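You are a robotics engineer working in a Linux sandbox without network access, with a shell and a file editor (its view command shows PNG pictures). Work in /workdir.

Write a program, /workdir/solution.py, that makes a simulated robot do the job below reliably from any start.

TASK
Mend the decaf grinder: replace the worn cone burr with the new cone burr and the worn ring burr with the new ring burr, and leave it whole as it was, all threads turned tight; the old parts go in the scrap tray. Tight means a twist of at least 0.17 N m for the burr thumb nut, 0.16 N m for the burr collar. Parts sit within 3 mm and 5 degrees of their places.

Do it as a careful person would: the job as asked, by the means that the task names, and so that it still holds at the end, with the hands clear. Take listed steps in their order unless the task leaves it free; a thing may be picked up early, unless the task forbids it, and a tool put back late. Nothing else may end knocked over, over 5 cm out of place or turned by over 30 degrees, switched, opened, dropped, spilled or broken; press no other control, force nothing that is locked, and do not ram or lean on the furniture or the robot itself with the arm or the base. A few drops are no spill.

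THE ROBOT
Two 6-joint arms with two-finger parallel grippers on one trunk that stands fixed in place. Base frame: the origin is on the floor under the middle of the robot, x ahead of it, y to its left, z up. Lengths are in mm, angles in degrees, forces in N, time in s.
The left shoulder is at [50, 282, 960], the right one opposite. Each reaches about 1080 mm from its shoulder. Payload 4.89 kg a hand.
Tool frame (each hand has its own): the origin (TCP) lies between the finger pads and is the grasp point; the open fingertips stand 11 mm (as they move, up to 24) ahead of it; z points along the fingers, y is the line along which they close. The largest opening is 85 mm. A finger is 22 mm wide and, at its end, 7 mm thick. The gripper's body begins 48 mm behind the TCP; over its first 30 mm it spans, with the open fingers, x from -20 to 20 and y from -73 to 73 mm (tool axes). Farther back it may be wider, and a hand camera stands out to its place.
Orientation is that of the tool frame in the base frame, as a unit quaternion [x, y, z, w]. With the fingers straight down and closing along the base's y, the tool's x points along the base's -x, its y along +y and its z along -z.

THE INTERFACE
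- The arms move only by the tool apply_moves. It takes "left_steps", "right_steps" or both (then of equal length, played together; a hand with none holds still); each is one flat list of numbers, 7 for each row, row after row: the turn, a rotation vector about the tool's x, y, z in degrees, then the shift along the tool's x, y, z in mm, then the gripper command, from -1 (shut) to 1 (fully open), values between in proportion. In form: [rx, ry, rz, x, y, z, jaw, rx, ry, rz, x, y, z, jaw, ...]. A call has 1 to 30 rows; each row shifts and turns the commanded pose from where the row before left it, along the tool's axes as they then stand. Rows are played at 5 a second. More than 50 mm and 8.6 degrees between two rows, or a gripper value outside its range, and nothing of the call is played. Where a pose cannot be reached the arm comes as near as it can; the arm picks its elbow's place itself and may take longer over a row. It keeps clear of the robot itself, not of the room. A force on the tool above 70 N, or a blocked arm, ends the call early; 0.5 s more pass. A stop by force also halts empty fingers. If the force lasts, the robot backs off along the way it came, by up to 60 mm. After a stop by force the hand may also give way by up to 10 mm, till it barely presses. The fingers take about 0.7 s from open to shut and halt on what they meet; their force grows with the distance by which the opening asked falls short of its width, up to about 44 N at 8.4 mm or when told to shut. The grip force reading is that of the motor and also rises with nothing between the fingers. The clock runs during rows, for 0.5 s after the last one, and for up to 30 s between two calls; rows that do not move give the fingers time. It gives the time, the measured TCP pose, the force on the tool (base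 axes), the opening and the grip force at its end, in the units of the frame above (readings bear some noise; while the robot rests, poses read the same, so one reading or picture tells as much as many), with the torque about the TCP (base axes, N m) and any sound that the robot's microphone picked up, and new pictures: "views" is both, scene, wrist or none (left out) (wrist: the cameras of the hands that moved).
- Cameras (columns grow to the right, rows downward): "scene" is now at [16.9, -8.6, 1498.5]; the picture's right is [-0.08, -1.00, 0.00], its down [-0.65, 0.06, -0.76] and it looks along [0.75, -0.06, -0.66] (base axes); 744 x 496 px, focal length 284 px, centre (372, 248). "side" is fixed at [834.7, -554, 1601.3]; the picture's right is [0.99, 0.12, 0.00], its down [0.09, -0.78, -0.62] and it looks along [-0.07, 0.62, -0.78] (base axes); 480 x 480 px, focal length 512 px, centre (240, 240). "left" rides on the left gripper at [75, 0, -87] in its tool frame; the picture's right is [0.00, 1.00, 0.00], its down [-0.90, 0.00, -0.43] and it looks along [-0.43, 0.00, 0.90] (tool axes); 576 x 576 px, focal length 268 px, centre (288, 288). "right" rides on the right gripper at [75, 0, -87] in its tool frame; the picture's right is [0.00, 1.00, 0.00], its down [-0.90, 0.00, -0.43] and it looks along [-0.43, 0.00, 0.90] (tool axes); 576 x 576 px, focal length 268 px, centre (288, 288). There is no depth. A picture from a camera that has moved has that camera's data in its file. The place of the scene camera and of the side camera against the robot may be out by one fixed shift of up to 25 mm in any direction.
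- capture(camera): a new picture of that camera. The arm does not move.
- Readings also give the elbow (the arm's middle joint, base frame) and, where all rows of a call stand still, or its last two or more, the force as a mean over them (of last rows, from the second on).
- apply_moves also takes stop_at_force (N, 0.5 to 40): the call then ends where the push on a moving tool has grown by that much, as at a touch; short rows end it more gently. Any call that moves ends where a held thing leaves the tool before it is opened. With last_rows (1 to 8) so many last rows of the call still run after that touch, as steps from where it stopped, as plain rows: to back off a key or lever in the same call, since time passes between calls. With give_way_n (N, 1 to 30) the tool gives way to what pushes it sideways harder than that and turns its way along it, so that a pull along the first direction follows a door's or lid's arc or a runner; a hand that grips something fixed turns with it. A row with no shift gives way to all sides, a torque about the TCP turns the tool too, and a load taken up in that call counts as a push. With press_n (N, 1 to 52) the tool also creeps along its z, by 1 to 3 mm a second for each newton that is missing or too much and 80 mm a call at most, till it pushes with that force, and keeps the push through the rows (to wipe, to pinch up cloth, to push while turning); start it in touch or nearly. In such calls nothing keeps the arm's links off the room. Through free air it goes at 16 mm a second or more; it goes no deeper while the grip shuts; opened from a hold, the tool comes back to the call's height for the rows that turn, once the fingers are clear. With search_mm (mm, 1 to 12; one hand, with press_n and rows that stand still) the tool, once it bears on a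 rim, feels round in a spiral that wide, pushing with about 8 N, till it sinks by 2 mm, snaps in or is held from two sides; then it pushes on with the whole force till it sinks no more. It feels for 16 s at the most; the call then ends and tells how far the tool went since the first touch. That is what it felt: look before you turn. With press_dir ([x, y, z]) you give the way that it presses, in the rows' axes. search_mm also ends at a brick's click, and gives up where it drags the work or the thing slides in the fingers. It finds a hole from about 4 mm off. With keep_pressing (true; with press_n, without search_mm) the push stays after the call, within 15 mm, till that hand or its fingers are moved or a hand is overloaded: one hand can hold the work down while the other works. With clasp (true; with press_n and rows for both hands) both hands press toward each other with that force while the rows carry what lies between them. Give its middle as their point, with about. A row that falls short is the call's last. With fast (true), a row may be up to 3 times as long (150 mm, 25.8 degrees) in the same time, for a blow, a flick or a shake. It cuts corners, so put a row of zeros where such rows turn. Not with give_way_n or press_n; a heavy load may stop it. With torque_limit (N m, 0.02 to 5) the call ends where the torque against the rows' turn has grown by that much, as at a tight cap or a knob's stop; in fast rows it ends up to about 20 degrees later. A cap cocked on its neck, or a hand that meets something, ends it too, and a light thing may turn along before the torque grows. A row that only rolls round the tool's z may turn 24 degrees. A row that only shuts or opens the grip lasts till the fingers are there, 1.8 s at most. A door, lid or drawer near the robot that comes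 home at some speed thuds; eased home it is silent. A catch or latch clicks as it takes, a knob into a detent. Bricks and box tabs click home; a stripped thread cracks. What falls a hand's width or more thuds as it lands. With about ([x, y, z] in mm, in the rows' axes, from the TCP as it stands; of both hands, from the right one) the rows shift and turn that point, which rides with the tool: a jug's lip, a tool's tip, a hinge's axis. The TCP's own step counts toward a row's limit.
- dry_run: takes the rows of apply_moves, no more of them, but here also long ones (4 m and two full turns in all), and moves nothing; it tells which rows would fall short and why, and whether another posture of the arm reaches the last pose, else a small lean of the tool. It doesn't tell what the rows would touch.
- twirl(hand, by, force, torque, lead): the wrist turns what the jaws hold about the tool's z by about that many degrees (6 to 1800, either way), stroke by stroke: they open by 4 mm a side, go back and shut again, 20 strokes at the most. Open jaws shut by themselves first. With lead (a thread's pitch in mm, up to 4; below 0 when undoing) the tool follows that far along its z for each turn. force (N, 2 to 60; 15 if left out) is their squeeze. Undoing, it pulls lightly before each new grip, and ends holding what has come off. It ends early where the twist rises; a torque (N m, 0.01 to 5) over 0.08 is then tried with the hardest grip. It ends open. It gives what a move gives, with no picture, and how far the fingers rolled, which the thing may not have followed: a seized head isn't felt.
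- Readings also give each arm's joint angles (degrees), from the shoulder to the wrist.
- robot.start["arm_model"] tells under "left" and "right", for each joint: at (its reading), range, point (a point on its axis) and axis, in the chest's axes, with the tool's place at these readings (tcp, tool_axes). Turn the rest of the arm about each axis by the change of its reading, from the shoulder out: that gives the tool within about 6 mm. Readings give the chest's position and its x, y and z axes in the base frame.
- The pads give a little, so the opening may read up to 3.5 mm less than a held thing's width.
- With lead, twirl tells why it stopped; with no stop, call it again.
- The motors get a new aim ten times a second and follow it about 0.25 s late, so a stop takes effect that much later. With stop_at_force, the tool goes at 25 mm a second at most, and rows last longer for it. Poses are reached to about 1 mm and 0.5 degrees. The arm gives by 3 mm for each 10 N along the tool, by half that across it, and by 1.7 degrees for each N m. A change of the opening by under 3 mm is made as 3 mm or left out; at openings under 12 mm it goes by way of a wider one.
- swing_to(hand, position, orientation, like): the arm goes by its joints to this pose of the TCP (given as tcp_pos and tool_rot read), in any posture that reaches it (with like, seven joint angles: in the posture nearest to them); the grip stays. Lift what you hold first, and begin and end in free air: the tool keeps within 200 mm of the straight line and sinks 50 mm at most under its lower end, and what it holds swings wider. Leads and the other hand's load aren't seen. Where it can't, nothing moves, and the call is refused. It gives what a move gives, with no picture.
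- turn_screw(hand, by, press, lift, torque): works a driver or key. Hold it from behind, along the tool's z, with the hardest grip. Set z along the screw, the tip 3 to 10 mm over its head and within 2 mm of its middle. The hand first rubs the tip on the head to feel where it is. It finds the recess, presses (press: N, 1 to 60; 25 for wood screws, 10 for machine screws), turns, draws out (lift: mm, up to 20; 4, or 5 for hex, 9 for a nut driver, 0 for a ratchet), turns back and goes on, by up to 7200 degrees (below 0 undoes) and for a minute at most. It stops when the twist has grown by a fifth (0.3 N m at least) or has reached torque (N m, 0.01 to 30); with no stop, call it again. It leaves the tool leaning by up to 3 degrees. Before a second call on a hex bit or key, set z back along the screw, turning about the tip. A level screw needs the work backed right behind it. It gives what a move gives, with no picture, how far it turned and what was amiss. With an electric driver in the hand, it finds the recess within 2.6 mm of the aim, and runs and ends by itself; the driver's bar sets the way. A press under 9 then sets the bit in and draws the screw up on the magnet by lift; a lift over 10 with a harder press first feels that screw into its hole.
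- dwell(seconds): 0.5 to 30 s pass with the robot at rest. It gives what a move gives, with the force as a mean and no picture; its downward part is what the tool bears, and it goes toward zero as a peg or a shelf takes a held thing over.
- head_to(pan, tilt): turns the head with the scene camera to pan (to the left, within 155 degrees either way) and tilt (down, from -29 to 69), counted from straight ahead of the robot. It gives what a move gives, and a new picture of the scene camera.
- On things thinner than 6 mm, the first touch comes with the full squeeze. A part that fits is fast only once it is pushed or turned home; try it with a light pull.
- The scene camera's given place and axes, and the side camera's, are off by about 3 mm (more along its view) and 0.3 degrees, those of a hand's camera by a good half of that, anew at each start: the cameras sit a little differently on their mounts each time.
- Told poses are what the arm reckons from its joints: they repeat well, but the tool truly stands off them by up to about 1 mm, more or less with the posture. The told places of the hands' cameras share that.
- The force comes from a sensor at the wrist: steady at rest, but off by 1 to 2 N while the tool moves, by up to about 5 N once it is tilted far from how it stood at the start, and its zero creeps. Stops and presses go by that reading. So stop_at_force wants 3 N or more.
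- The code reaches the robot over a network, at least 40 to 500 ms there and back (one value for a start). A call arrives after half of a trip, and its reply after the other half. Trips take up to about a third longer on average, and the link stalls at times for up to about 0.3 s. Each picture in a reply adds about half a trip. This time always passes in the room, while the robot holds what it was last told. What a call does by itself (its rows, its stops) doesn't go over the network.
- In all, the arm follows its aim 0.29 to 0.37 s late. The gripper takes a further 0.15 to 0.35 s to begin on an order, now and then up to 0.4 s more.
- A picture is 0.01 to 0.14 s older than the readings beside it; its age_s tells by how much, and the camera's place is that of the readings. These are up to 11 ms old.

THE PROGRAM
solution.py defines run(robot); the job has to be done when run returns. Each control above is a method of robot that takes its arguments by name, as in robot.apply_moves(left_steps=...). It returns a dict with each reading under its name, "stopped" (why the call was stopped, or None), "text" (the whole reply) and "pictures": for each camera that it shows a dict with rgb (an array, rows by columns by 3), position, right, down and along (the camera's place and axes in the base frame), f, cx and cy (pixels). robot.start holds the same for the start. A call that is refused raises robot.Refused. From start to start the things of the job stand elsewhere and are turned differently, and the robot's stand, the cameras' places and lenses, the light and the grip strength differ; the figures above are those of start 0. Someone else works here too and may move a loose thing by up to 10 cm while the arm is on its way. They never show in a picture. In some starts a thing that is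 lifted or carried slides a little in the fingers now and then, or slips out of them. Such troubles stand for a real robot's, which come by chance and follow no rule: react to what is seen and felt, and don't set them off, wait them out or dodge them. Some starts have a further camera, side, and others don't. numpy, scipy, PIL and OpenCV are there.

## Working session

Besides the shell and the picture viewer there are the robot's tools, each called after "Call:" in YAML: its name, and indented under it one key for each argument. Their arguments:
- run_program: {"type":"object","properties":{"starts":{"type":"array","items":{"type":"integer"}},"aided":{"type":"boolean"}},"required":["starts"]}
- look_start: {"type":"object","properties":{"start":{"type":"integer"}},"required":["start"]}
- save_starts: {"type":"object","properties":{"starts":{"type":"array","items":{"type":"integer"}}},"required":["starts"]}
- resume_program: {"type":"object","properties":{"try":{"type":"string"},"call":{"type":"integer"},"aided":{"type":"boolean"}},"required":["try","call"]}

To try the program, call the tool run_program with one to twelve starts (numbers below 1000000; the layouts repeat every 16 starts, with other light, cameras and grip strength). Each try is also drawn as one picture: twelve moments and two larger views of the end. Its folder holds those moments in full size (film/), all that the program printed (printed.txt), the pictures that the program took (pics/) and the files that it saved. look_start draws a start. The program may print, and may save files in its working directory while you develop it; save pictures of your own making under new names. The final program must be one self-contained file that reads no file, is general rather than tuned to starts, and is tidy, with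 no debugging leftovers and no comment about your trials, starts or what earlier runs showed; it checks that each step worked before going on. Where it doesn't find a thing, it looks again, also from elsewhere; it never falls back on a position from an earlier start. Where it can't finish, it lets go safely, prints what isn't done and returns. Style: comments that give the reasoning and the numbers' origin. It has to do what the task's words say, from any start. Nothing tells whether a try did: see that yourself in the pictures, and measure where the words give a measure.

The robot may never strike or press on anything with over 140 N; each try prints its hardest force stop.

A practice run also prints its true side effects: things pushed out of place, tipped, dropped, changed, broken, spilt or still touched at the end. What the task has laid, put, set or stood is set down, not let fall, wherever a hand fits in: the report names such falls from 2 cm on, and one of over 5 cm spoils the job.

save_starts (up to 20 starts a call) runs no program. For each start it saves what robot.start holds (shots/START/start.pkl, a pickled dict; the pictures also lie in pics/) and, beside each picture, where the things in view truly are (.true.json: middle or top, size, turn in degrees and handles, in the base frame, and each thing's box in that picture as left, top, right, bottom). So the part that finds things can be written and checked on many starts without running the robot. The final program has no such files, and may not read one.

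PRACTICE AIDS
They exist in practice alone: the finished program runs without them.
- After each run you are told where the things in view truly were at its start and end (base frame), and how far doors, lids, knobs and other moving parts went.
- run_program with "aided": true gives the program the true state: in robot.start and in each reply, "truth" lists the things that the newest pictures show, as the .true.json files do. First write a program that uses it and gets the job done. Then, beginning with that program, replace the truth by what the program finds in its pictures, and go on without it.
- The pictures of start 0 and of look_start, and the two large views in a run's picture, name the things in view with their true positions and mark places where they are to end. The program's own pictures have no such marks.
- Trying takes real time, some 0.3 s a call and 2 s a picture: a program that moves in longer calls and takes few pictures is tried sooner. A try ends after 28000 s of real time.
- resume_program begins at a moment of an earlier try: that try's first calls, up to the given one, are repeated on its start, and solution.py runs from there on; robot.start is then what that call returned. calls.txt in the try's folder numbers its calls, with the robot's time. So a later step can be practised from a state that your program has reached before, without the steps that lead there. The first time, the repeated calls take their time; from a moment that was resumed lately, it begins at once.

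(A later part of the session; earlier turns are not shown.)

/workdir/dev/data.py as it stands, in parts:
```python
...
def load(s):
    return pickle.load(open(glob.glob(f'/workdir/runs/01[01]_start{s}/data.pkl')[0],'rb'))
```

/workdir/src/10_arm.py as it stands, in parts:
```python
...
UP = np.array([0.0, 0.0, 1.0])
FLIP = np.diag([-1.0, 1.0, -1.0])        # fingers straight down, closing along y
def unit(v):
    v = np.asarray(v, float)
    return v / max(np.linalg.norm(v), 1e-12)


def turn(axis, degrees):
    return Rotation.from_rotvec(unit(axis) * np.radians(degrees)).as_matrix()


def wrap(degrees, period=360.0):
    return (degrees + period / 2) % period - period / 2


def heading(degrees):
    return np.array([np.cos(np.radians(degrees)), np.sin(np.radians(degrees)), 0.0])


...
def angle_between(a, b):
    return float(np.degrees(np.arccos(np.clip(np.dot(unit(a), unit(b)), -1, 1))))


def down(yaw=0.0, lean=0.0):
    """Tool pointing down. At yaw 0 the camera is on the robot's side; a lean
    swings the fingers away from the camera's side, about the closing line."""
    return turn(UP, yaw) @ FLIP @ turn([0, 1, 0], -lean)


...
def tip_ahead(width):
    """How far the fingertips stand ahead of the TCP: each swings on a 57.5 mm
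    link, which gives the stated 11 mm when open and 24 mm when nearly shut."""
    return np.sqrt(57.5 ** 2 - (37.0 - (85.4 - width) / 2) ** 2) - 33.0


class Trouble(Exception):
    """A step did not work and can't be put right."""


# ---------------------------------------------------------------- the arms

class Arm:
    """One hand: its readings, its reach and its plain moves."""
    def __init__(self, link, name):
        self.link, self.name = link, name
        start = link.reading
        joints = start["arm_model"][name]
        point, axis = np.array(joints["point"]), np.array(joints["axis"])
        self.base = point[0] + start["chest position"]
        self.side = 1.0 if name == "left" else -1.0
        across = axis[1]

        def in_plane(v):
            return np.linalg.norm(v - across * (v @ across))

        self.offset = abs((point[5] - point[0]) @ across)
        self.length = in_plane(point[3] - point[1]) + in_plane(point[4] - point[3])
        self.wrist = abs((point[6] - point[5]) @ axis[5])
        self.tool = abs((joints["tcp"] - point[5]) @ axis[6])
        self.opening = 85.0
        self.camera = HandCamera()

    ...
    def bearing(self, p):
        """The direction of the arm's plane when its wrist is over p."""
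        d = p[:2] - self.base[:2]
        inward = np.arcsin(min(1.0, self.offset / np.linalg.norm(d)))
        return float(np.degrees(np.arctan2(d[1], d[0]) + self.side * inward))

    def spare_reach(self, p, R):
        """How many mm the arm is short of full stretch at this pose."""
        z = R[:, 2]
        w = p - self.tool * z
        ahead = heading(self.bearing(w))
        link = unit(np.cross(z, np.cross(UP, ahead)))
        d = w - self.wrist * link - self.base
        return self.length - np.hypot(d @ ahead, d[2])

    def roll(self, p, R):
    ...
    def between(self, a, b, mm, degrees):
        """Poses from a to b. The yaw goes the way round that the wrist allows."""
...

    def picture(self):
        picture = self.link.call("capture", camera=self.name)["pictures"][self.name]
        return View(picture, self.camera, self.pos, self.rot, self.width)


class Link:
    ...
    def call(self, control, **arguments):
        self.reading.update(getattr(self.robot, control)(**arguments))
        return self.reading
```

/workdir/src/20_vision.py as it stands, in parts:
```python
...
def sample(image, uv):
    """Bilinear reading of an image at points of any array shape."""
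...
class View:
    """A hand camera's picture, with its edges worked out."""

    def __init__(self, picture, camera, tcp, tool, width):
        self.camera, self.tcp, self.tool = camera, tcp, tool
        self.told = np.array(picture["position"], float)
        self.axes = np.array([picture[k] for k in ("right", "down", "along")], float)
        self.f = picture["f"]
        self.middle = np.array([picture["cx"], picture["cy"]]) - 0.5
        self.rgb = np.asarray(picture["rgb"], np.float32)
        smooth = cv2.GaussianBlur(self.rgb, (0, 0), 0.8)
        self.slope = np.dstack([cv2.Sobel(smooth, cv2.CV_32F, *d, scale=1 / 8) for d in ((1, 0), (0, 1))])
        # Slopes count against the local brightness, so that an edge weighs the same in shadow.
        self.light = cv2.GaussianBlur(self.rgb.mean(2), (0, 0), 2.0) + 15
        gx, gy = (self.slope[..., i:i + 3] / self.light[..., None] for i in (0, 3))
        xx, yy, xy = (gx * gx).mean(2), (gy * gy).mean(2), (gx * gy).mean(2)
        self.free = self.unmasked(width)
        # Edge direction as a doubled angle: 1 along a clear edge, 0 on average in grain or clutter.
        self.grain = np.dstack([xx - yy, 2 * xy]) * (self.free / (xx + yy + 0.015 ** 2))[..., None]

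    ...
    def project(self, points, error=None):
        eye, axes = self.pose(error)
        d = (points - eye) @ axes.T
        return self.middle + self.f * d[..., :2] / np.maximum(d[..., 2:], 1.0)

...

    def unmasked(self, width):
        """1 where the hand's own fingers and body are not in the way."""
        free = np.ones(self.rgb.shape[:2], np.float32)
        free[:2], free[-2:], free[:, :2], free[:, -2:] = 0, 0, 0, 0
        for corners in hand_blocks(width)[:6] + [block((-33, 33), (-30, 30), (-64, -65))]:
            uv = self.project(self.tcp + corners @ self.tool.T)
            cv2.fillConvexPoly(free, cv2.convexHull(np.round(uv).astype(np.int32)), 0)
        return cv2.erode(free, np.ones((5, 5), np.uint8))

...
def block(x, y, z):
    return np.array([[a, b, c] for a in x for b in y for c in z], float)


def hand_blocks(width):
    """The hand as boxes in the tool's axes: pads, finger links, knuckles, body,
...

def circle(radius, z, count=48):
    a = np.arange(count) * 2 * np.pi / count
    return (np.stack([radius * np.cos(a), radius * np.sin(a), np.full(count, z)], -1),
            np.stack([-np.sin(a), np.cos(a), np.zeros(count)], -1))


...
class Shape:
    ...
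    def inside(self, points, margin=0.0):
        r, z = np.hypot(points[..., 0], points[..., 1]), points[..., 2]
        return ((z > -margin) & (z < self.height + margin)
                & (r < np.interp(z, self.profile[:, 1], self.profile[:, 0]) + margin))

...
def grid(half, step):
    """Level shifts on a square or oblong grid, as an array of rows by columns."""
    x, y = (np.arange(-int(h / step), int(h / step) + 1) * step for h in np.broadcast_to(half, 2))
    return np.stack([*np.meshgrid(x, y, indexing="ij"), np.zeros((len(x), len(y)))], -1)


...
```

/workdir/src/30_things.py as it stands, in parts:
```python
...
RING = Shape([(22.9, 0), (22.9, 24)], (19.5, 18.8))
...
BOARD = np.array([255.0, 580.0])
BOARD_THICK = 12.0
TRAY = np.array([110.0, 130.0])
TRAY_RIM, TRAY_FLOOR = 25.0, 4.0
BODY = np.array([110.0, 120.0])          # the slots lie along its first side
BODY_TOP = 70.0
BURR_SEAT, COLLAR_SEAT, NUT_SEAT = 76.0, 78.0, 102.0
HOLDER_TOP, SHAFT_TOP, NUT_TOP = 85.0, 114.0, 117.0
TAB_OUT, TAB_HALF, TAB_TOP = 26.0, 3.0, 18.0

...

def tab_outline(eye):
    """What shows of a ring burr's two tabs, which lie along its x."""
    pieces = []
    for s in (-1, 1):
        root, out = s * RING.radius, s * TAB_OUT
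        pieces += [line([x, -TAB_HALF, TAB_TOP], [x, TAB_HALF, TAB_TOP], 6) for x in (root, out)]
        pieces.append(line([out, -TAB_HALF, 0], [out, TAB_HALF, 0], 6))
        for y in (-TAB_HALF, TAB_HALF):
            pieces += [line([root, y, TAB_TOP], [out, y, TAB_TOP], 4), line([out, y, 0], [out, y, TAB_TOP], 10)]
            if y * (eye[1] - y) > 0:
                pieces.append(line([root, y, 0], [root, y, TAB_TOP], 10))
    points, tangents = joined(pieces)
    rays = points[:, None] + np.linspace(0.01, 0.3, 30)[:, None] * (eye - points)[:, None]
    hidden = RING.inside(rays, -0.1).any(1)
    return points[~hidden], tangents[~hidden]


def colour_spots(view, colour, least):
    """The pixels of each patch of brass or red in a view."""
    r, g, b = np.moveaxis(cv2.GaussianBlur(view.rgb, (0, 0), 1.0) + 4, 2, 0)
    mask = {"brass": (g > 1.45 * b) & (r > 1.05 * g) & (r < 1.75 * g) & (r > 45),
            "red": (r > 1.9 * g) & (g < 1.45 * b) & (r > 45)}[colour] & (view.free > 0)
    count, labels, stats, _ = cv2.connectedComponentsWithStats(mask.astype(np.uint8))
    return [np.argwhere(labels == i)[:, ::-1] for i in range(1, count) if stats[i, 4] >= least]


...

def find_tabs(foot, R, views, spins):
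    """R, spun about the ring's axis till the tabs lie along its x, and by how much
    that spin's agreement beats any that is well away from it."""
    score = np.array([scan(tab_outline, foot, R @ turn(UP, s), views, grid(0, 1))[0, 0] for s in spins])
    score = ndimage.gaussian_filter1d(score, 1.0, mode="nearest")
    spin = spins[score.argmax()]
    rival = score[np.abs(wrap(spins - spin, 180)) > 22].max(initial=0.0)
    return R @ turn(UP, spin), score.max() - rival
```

```bash
cd /workdir; python - <<'EOF'
import re
p='src/30_things.py'; s=open(p).read()
s=s.replace("HOLDER_TOP, SHAFT_TOP, NUT_TOP = 85.0, 114.0, 117.0\nTAB_OUT, TAB_HALF, TAB_TOP = 26.0, 3.0, 18.0",
"HOLDER_TOP, SHAFT_TOP, NUT_TOP = 86.0, 114.0, 117.0\nFLANGE, HOLDER, SHAFT = 36.0, 27.0, 5.0  # radii\nTAB_OUT, TAB_TOP = 26.0, 18.0            # the ring's two tabs lie along its x")
a=s.index("def tab_outline"); b=s.index("def colour_spots"); s=s[:a]+s[b:]
a=s.index("def find_tabs"); s=s[:a]+'''def find_tabs(foot, R, views):
    """R, spun about the ring's axis till the tabs lie along its x, and how many times
    better that spin suits than any other. All else on the ring looks the same from one
    degree to the next; a tab is a patch 14 degrees wide that differs from both sides."""
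    section = np.array([(r, TAB_TOP) for r in np.linspace(24, TAB_OUT, 8)]
                       + [(TAB_OUT, z) for z in np.arange(1, TAB_TOP, 1.5)])
    own = section[:, :1, None] * circle(1.0, 0.0, 360)[0] + section[:, 1:, None] * UP
    total, count = 0.0, 0.0
    for view in views:
        eye, uv = R.T @ (view.eye - foot), view.project(foot + own @ R.T)
        rays = own[:, :, None] + np.linspace(0.02, 0.3, 20)[:, None] * (eye - own)[:, :, None]
        seen = ~RING.inside(rays, 0.7).any(-1) & (sample(view.free, uv) > 0.99)
        seen = seen & np.roll(seen, 11, 1) & np.roll(seen, -11, 1)
        grey = np.log(sample(cv2.GaussianBlur(view.rgb.mean(2), (0, 0), 0.6), uv) + 15)
        soft = ndimage.uniform_filter1d(grey, 5, axis=1, mode="wrap")
        patch = np.maximum((soft - np.roll(soft, 13, 1)) * (soft - np.roll(soft, -13, 1)), 0)
        step = np.abs(np.roll(grey, 2, 1) - np.roll(grey, -2, 1))
        signs = np.minimum(np.sqrt([patch, np.roll(step, 7, 1) * np.roll(step, -7, 1)]), 0.25).sum(0)
        total, count = total + (signs * seen).sum(0), count + seen.sum(0)
    score = (total[:180] + total[180:]) / np.maximum(count[:180] + count[180:], 12)
    score = ndimage.gaussian_filter1d(score, 2, mode="wrap")
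    spin = score.argmax()
    rival = score[np.abs(wrap(np.arange(180) - spin, 180)) > 22].max()
    return R @ turn(UP, spin), score[spin] / max(rival, 1e-3)
'''
open(p,'w').write(s)

p='src/10_arm.py'; s=open(p).read()
s=s.replace('''    """A step did not work and can't be put right."""
''','''    """A step did not work and can't be put right."""


class Setback(Trouble):
    """A step did not work, but a new look and a new try may mend that."""
''')
s=s.replace('''    def spare_reach(self, p, R):
        """How many mm the arm is short of full stretch at this pose."""
        z = R[:, 2]
        w = p - self.tool * z
        ahead = heading(self.bearing(w))
        link = unit(np.cross(z, np.cross(UP, ahead)))
        d = w - self.wrist * link - self.base
        return self.length - np.hypot(d @ ahead, d[2])
''','''    def wrist_at(self, p, R):
        """The middles of the last two joint housings, and the direction of the arm's plane."""
        last = p - self.tool * R[:, 2]
        ahead = heading(self.bearing(last))
        x, y, z = R[:, 2]
        link = unit((x * ahead[0] + y * ahead[1]) * UP - z * ahead)
        return last, last - self.wrist * link, ahead

    def spare_reach(self, p, R):
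        """How many mm the arm is short of full stretch at this pose."""
        _, wrist, ahead = self.wrist_at(p, R)
        return self.length - np.hypot((wrist - self.base) @ ahead, wrist[2] - self.base[2])

    def body(self, p, R, width):
        """Points on the hand and on the wrist's housings, which are some 110 mm thick."""
        last, wrist, ahead = self.wrist_at(p, R)
        forearm = wrist + self.side * self.offset * np.array([-ahead[1], ahead[0], 0.0])
        return np.concatenate([p + hand_points(round(width)) @ R.T] + [c + 55 * BALL for c in (last, wrist, forearm)])
''')
s=s.replace('''    def picture(self):
        picture = self.link.call("capture", camera=self.name)["pictures"][self.name]
        return View(picture, self.camera, self.pos, self.rot, self.width)
''','''    def picture(self, hidden=()):
        """A new view; hidden are further solids in the tool's axes that are in its way."""
        picture = self.link.call("capture", camera=self.name)["pictures"][self.name]
        return View(picture, self.camera, self.pos, self.rot, self.width, hidden)
''')
s=s.replace('''        self.opening = 85.0
''','''        self.opening, self.load, self.parked = self.width, None, False
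''')
open(p,'w').write(s)

p='src/20_vision.py'; s=open(p).read()
s=s.replace("def __init__(self, picture, camera, tcp, tool, width):","def __init__(self, picture, camera, tcp, tool, width, hidden=()):")
s=s.replace("self.free = self.unmasked(width)","self.free = self.unmasked(width, hidden)")
s=s.replace("def unmasked(self, width):","def unmasked(self, width, hidden):")
s=s.replace("hand_blocks(width)[:6] + [block((-33, 33), (-30, 30), (-64, -65))]:","[*hand_blocks(width)[:6], block((-33, 33), (-30, 30), (-64, -65)), *hidden]:")
s=s.replace('''def circle(radius''','''@functools.lru_cache(maxsize=None)
def hand_points(width):
    """Points on the faces of those boxes, closest at the fingertips."""
    faces = []
    for corners in hand_blocks(width):
        low, high = corners.min(0), corners.max(0)
        spacing = 5 + max(0, -high[2]) / 6
        points = block(*(np.linspace(a, b, int((b - a) / spacing) + 2) for a, b in zip(low, high)))
        faces.append(points[((points == low) | (points == high)).any(1)])
    return np.concatenate(faces)


BALL = np.array([unit(v) for v in block(*[(-1, 0, 1)] * 3) if v.any()])


def circle(radius''',1)
open(p,'w').write(s)
EOF
cat > src/00_head.py <<'EOF'
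"""Changes both burrs of the decaf grinder.

The order is the leaflet's: collar off, worn ring out, nut off, worn cone out, then
new cone, nut, new ring, collar. Everything is found by fitting the parts' outlines
to the hand cameras' pictures. One hand does all the work on the grinder; the other
only fetches or clears away what that hand can't reach.
"""

import copy
import functools

import cv2
import numpy as np
from scipy import ndimage
from scipy.spatial.transform import Rotation

EOF
cat > src/40_bench.py <<'EOF'

# ---------------------------------------------------------------- the bench

class Part:
    """One of the six loose parts, and what is known of where it is."""

    def __init__(self, name, shape, seat, waist, tip_heights, pitch=0.0, lead_in=0.0):
        self.name, self.shape, self.seat = name, shape, seat
        self.waist = waist                       # its width where the fingers take it
        self.tip_heights = tip_heights           # how far above its foot their tips may be
        self.pitch, self.lead_in = pitch, lead_in    # not yet screwed on, it rests lead_in high
        self.opening = waist + 15
        self.radius = TAB_OUT if shape is RING else shape.radius
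        self.foot, self.R = None, np.eye(3)
        self.fitted = False
        self.hold = None                         # its foot and axes in the tool's, while held

    middle = property(lambda self: self.foot + self.R[:, 2] * self.shape.height / 2)

    def hold_for(self, spin, lean, tip_height):
        tool = down(spin, lean)
        return (tip_ahead(self.waist) * tool[:, 2] - tip_height * UP) @ tool, tool.T

    def skin(self, foot, R, margin=0.0):
        heights = np.linspace(-margin, self.shape.height + margin, 4)
        rings = [circle(r, z, 16)[0] for z in heights for r in (self.radius + margin, self.radius / 2, 0.0)]
        return foot + np.concatenate(rings) @ R.T

    def backing(self, hold):
        """How far the tool has to draw back for the fingertips to be well clear of it."""
        return tip_ahead(self.waist) - self.skin(*hold)[:, 2].min() + 6


def tool_pose(hold, foot, R):
    tool = R @ hold[1].T
    return foot - tool @ hold[0], tool


def outside(d):
    """The distance to a solid from the distances past its faces; below 0 inside."""
    return np.linalg.norm(np.maximum(d, 0), axis=-1) + np.minimum(d.max(-1), 0)


def box_distance(points, foot, yaw, size, height):
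    return outside(np.abs((points - foot - height / 2 * UP) @ turn(UP, yaw)) - np.array([*size, height]) / 2)


def drum_distance(points, foot, R, radius, height):
    x, y, z = np.moveaxis((points - foot) @ R, -1, 0)
    return outside(np.stack([np.hypot(x, y) - radius, np.abs(z - height / 2) - height / 2], -1))


def cheapest(options, further):
    """Of (cost, choice) pairs: the least sum with further(choice), which is slow to
    work out and gives a cost of 0 or more and a result. Returns sum and result."""
    best = (np.inf, None)
    for cost, choice in sorted(options, key=lambda o: o[0]):
        if cost >= best[0] - 0.5:
            break
        more, result = further(choice)
        if cost + more < best[0]:
            best = (cost + more, result)
    return best


class Bench:
    """Where everything stands, and how a hand can get at it."""

    def __init__(self, parts):
        self.parts, self.strays = parts, []      # strays: places where something unknown lies
        self.grinder = self.board = self.tray = None
        self.grinder_yaw = self.board_yaw = self.tray_yaw = 0.0

    level = property(lambda self: self.grinder[2])

    def inset(self, points, middle, yaw, size):
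        """How far inside a level rectangle the points are."""
        return -outside(np.abs((points - middle) @ turn(UP, yaw))[..., :2] - size / 2)

    def on_board(self, points):
        return self.inset(points, self.board, self.board_yaw, BOARD)

    def in_tray(self, points):
        return self.inset(points, self.tray, self.tray_yaw, TRAY)

    def on_body(self, points):
        return self.inset(points, self.grinder, self.grinder_yaw, BODY)

    def off_axis(self, point):
        return np.hypot(*(point - self.grinder)[:2])

    def ground(self, points):
        """The points, dropped on to whatever is under them."""
        z = np.select([self.on_body(points) > 0, self.in_tray(points) > 0, self.on_board(points) > 0],
                      [BODY_TOP, TRAY_FLOOR, 0.0], -BOARD_THICK)
        return points + (self.level + z - points[..., 2])[..., None] * UP

    def standing(self, points, skip):
        """The distances to the things that stand about."""
        level, chute = np.eye(3), self.grinder + turn(UP, self.grinder_yaw) @ [0, -68, 0]
        d = [box_distance(points, self.grinder, self.grinder_yaw, BODY + 4, BODY_TOP - 10),
             box_distance(points, chute, self.grinder_yaw, (90, 4), 45),      # its switch
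             box_distance(points, chute, self.grinder_yaw, (28, 22), 47)]
        d += [drum_distance(points, p.foot, p.R, p.radius, p.shape.height) for p in self.parts
              if p is not skip and p.foot is not None and p.hold is None and not p.fitted]
        d += [drum_distance(points, s, level, 28, 35) for s in self.strays]
        if self.tray is not None:
            wall = np.abs(self.in_tray(points) - 3) - 3
            d.append(outside(np.stack([wall, points[..., 2] - self.level - TRAY_RIM], -1)))
        if self.board is not None:
            # The leaflet, 290 high, stands 15 behind the board and leans back by 1 in 4.
            x, _, z = np.moveaxis((points - self.board) @ turn(UP, self.board_yaw), -1, 0)
            d.append(outside(np.stack([BOARD[0] / 2 + 15 + z / 4 - x, z - 290], -1)))
        return np.min(d, axis=0)

    def room(self, points, skip=None):
        """The least distance to what a part may rest on, which is known to a millimetre,
        and the least distance to what stands about."""
        level = np.eye(3)
        d = [points[:, 2] - self.level + BOARD_THICK,
             box_distance(points, self.grinder, self.grinder_yaw, BODY, BODY_TOP)]
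        d += [drum_distance(points, self.grinder, level, r, top)
              for r, top in ((FLANGE, BURR_SEAT), (HOLDER, HOLDER_TOP), (SHAFT, SHAFT_TOP))]
        d += [drum_distance(points, p.foot, p.R, p.radius, p.shape.height)
              for p in self.parts if p is not skip and p.fitted]
        if self.board is not None:
            d += [box_distance(points, self.board - BOARD_THICK * UP, self.board_yaw, BOARD + 10, BOARD_THICK),
                  box_distance(points, self.tray, self.tray_yaw, TRAY, TRAY_FLOOR)]
        return np.min(d), self.standing(points, skip).min()

    def clearance(self, arm, p, R):
        """The room round an arm at this pose, with what it carries."""
        points = arm.body(p, R, arm.width)
        if arm.load:
            points = np.concatenate([points, p + arm.load.skin(*arm.load.hold) @ R.T])
        return min(self.room(points))

    def route(self, arm, goal):
        """Poses that lead to goal: up, across and down, as low as leaves 12 mm all round."""
        ends = [(arm.pos, arm.rot), goal]
        own = np.concatenate([hand_points(round(arm.width))] + ([arm.load.skin(*arm.load.hold)] if arm.load else []))
        tight = [self.clearance(arm, *end) for end in ends]

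        def via(p, R, height):
            p = p + max(0.0, self.level + height - (p + own @ R.T)[:, 2].min()) * UP
            while arm.spare_reach(p, R) < 0.5:
                p = p - 3 * heading(arm.bearing(p))
            return p, R

        def lack(path):
            poses = [q for a, b in zip(ends[:1] + path, path) for q in arm.between(a, b, 10, 12)]
            worst = 0.0
            for p, R in poses:
                wanted = min(12, *(t + 0.15 * np.linalg.norm(p - end[0]) - 0.5 for t, end in zip(tight, ends)))
                got = self.clearance(arm, p, R)
                if got < min(2, min(tight) - 0.5) or arm.spare_reach(p, R) < -8:
                    return np.inf, None
                worst = max(worst, wanted - got)
            return 30 * worst, path

        # 50 mm is above any loose part, also one that someone has moved unseen.
        cost, path = cheapest([(h, [via(*end, h) for end in ends] + [goal]) for h in (50, 75, 100, 135, 170, 220)], lack)
        if path is None:
            raise Setback("no clear way for the %s hand" % arm.name)
        return path

    def vantage(self, arm, target, distance, yaw, aside=0.0):
        """A clear pose from which the camera sees target, as near and as upright as may be.
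        The target is that far ahead of the TCP, and aside toward the camera."""
        ahead, options = arm.bearing(target), []
        for more in (0, 15, 30, 50, 75, 105, 140, 200):
            for lean in range(0, 50, 3):
                R = turn(heading(ahead - 90), lean) @ down(ahead + yaw)
                p = target - R @ [aside, 0, distance + more]
                if arm.spare_reach(p, R) > 5:
                    options.append((more + 2 * lean, (p, R)))
        pose = cheapest(options, lambda pose: (0 if self.clearance(arm, *pose) > 12 else np.inf, pose))[1]
        if pose is None:
            raise Setback("the %s hand can't get a view" % arm.name)
        return pose

    def lift(self, foot):
        """How far straight up a part has to go from here to be free."""
        top = NUT_TOP + 2 if self.off_axis(foot) < FLANGE else TRAY_RIM + 10 if self.in_tray(foot) > 0 else 15
        return max(self.level + top - foot[2], 8.0)

    def stretch(self, arm, part, hold, foot, R):
        """What it costs in reach, tilt and roll to hold a part at this pose."""
        p, tool = tool_pose(hold, foot, R)
        reach = min(arm.spare_reach(q, tool) for q in (p, p + self.lift(foot) * UP, p - 25 * tool[:, 2]))
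        roll, tilt = abs(arm.roll(p, tool)), angle_between(tool[:, 2], -UP)
        return np.inf if reach < 0.5 or roll > 155 or tilt > 56 else max(0, 12 - reach) + roll / 30 + tilt / 4

    def crowding(self, arm, part, hold, foot, R):
        """What it costs in lack of room for the fingers, shut or open and drawing back."""
        p, tool = tool_pose(hold, foot, R)
        way = np.linspace(p, p - part.backing(hold) * tool[:, 2], 3)
        points = np.concatenate([arm.body(p, tool, part.waist)] + [arm.body(q, tool, part.opening) for q in way])
        under, beside = self.room(points, part)
        return np.inf if min(under, beside) < 1.4 else 2 * max(0, 10 - beside)

    def spots(self, part, goal, arms):
        """Places for a part, each with its cost: its seat, in the tray, or free board in
        reach of these arms."""
        if goal == "seat":
            return [(0.0, self.grinder + (part.seat + part.lead_in) * UP)]
        if goal == "tray":
            own = grid(TRAY / 2 - part.radius - 10, 4).reshape(-1, 3)
            places = self.tray + TRAY_FLOOR * UP + own @ turn(UP, self.tray_yaw).T
            # The ring goes a little to one end, which leaves the other for the cone.
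            costs = np.linalg.norm(own - [0, 14 if part.shape is RING else -30, 0], axis=1) / 5
            wanted = 14
        else:
            places = self.board + grid(BOARD / 2 - part.radius - 10, 8).reshape(-1, 3) @ turn(UP, self.board_yaw).T
            places = places[self.in_tray(places) < 0]
            reach = np.array([[arm.spare_reach(p + 60 * UP, FLIP) for arm in arms] for p in places])
            costs = (np.maximum(30 - reach, 0).sum(1) / 4 + np.linalg.norm(places - self.grinder, axis=1) / 40
                     + np.maximum(part.radius + 35 - self.on_board(places), 0) / 3)
            wanted = 55
        free = self.standing(places + 10 * UP, part) - part.radius
        costs = np.where(free > 4, costs + np.maximum(wanted - free, 0), np.inf)
        chosen = []
        for i in np.argsort(costs):
            if len(chosen) < 12 and costs[i] < np.inf and all(np.linalg.norm(places[i] - p) > wanted / 2 for _, p in chosen):
                chosen.append((costs[i], places[i]))
        return [(cost - chosen[0][0], p) for cost, p in chosen]

    def placing(self, arm, part, hold, spots):
        """The cost, and the part's foot and axes, of the best way to set it down at a spot."""
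        options = []
        for cost, foot in spots:
            keyed = part.shape is RING and self.off_axis(foot) < 1
            for spin in self.grinder_yaw + np.arange(0, 360, 180 if keyed else 15):
                pose = (foot, turn(UP, spin))
                options.append((cost + self.stretch(arm, part, hold, *pose), pose))
        return cheapest(options, lambda pose: (self.crowding(arm, part, hold, *pose), pose))

    def taking(self, arms, part, spots, most_lean):
        """The cost, the arm and the hold of the best way to take a part to one of the spots."""
        # A ring is taken across its plain wall; its tabs stay within 40 degrees of the tool's x.
        spins = [s for s in range(0, 360, 10) if part.shape is not RING or abs(wrap(s, 180)) <= 40]
        leans = [0] if part.pitch and part.fitted else [a for a in range(-50, 51, 5) if abs(a) <= most_lean]
        options, placings = [], {}
        for arm in arms:
            for spin in spins:
                for lean in leans:
                    hold = part.hold_for(spin, lean, part.tip_heights[0])
                    cost = abs(lean) / 2 + self.stretch(arm, part, hold, part.foot, part.R)
                    options += [(cost + h - part.tip_heights[0], (arm, spin, lean, h)) for h in part.tip_heights]

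        def further(choice):
            arm, spin, lean, height = choice
            hold = part.hold_for(spin, lean, height)
            key = (arm, spin % 180 if part.shape is RING and len(spots) == 1 else 0, lean, height)
            cost = self.crowding(arm, part, hold, part.foot, part.R)
            if cost < np.inf and key not in placings:
                placings[key] = self.placing(arm, part, hold, spots)[0]
            return cost + placings.get(key, np.inf), (arm, hold)

        return cheapest(options, further)
EOF
```

```text
(no output)
```

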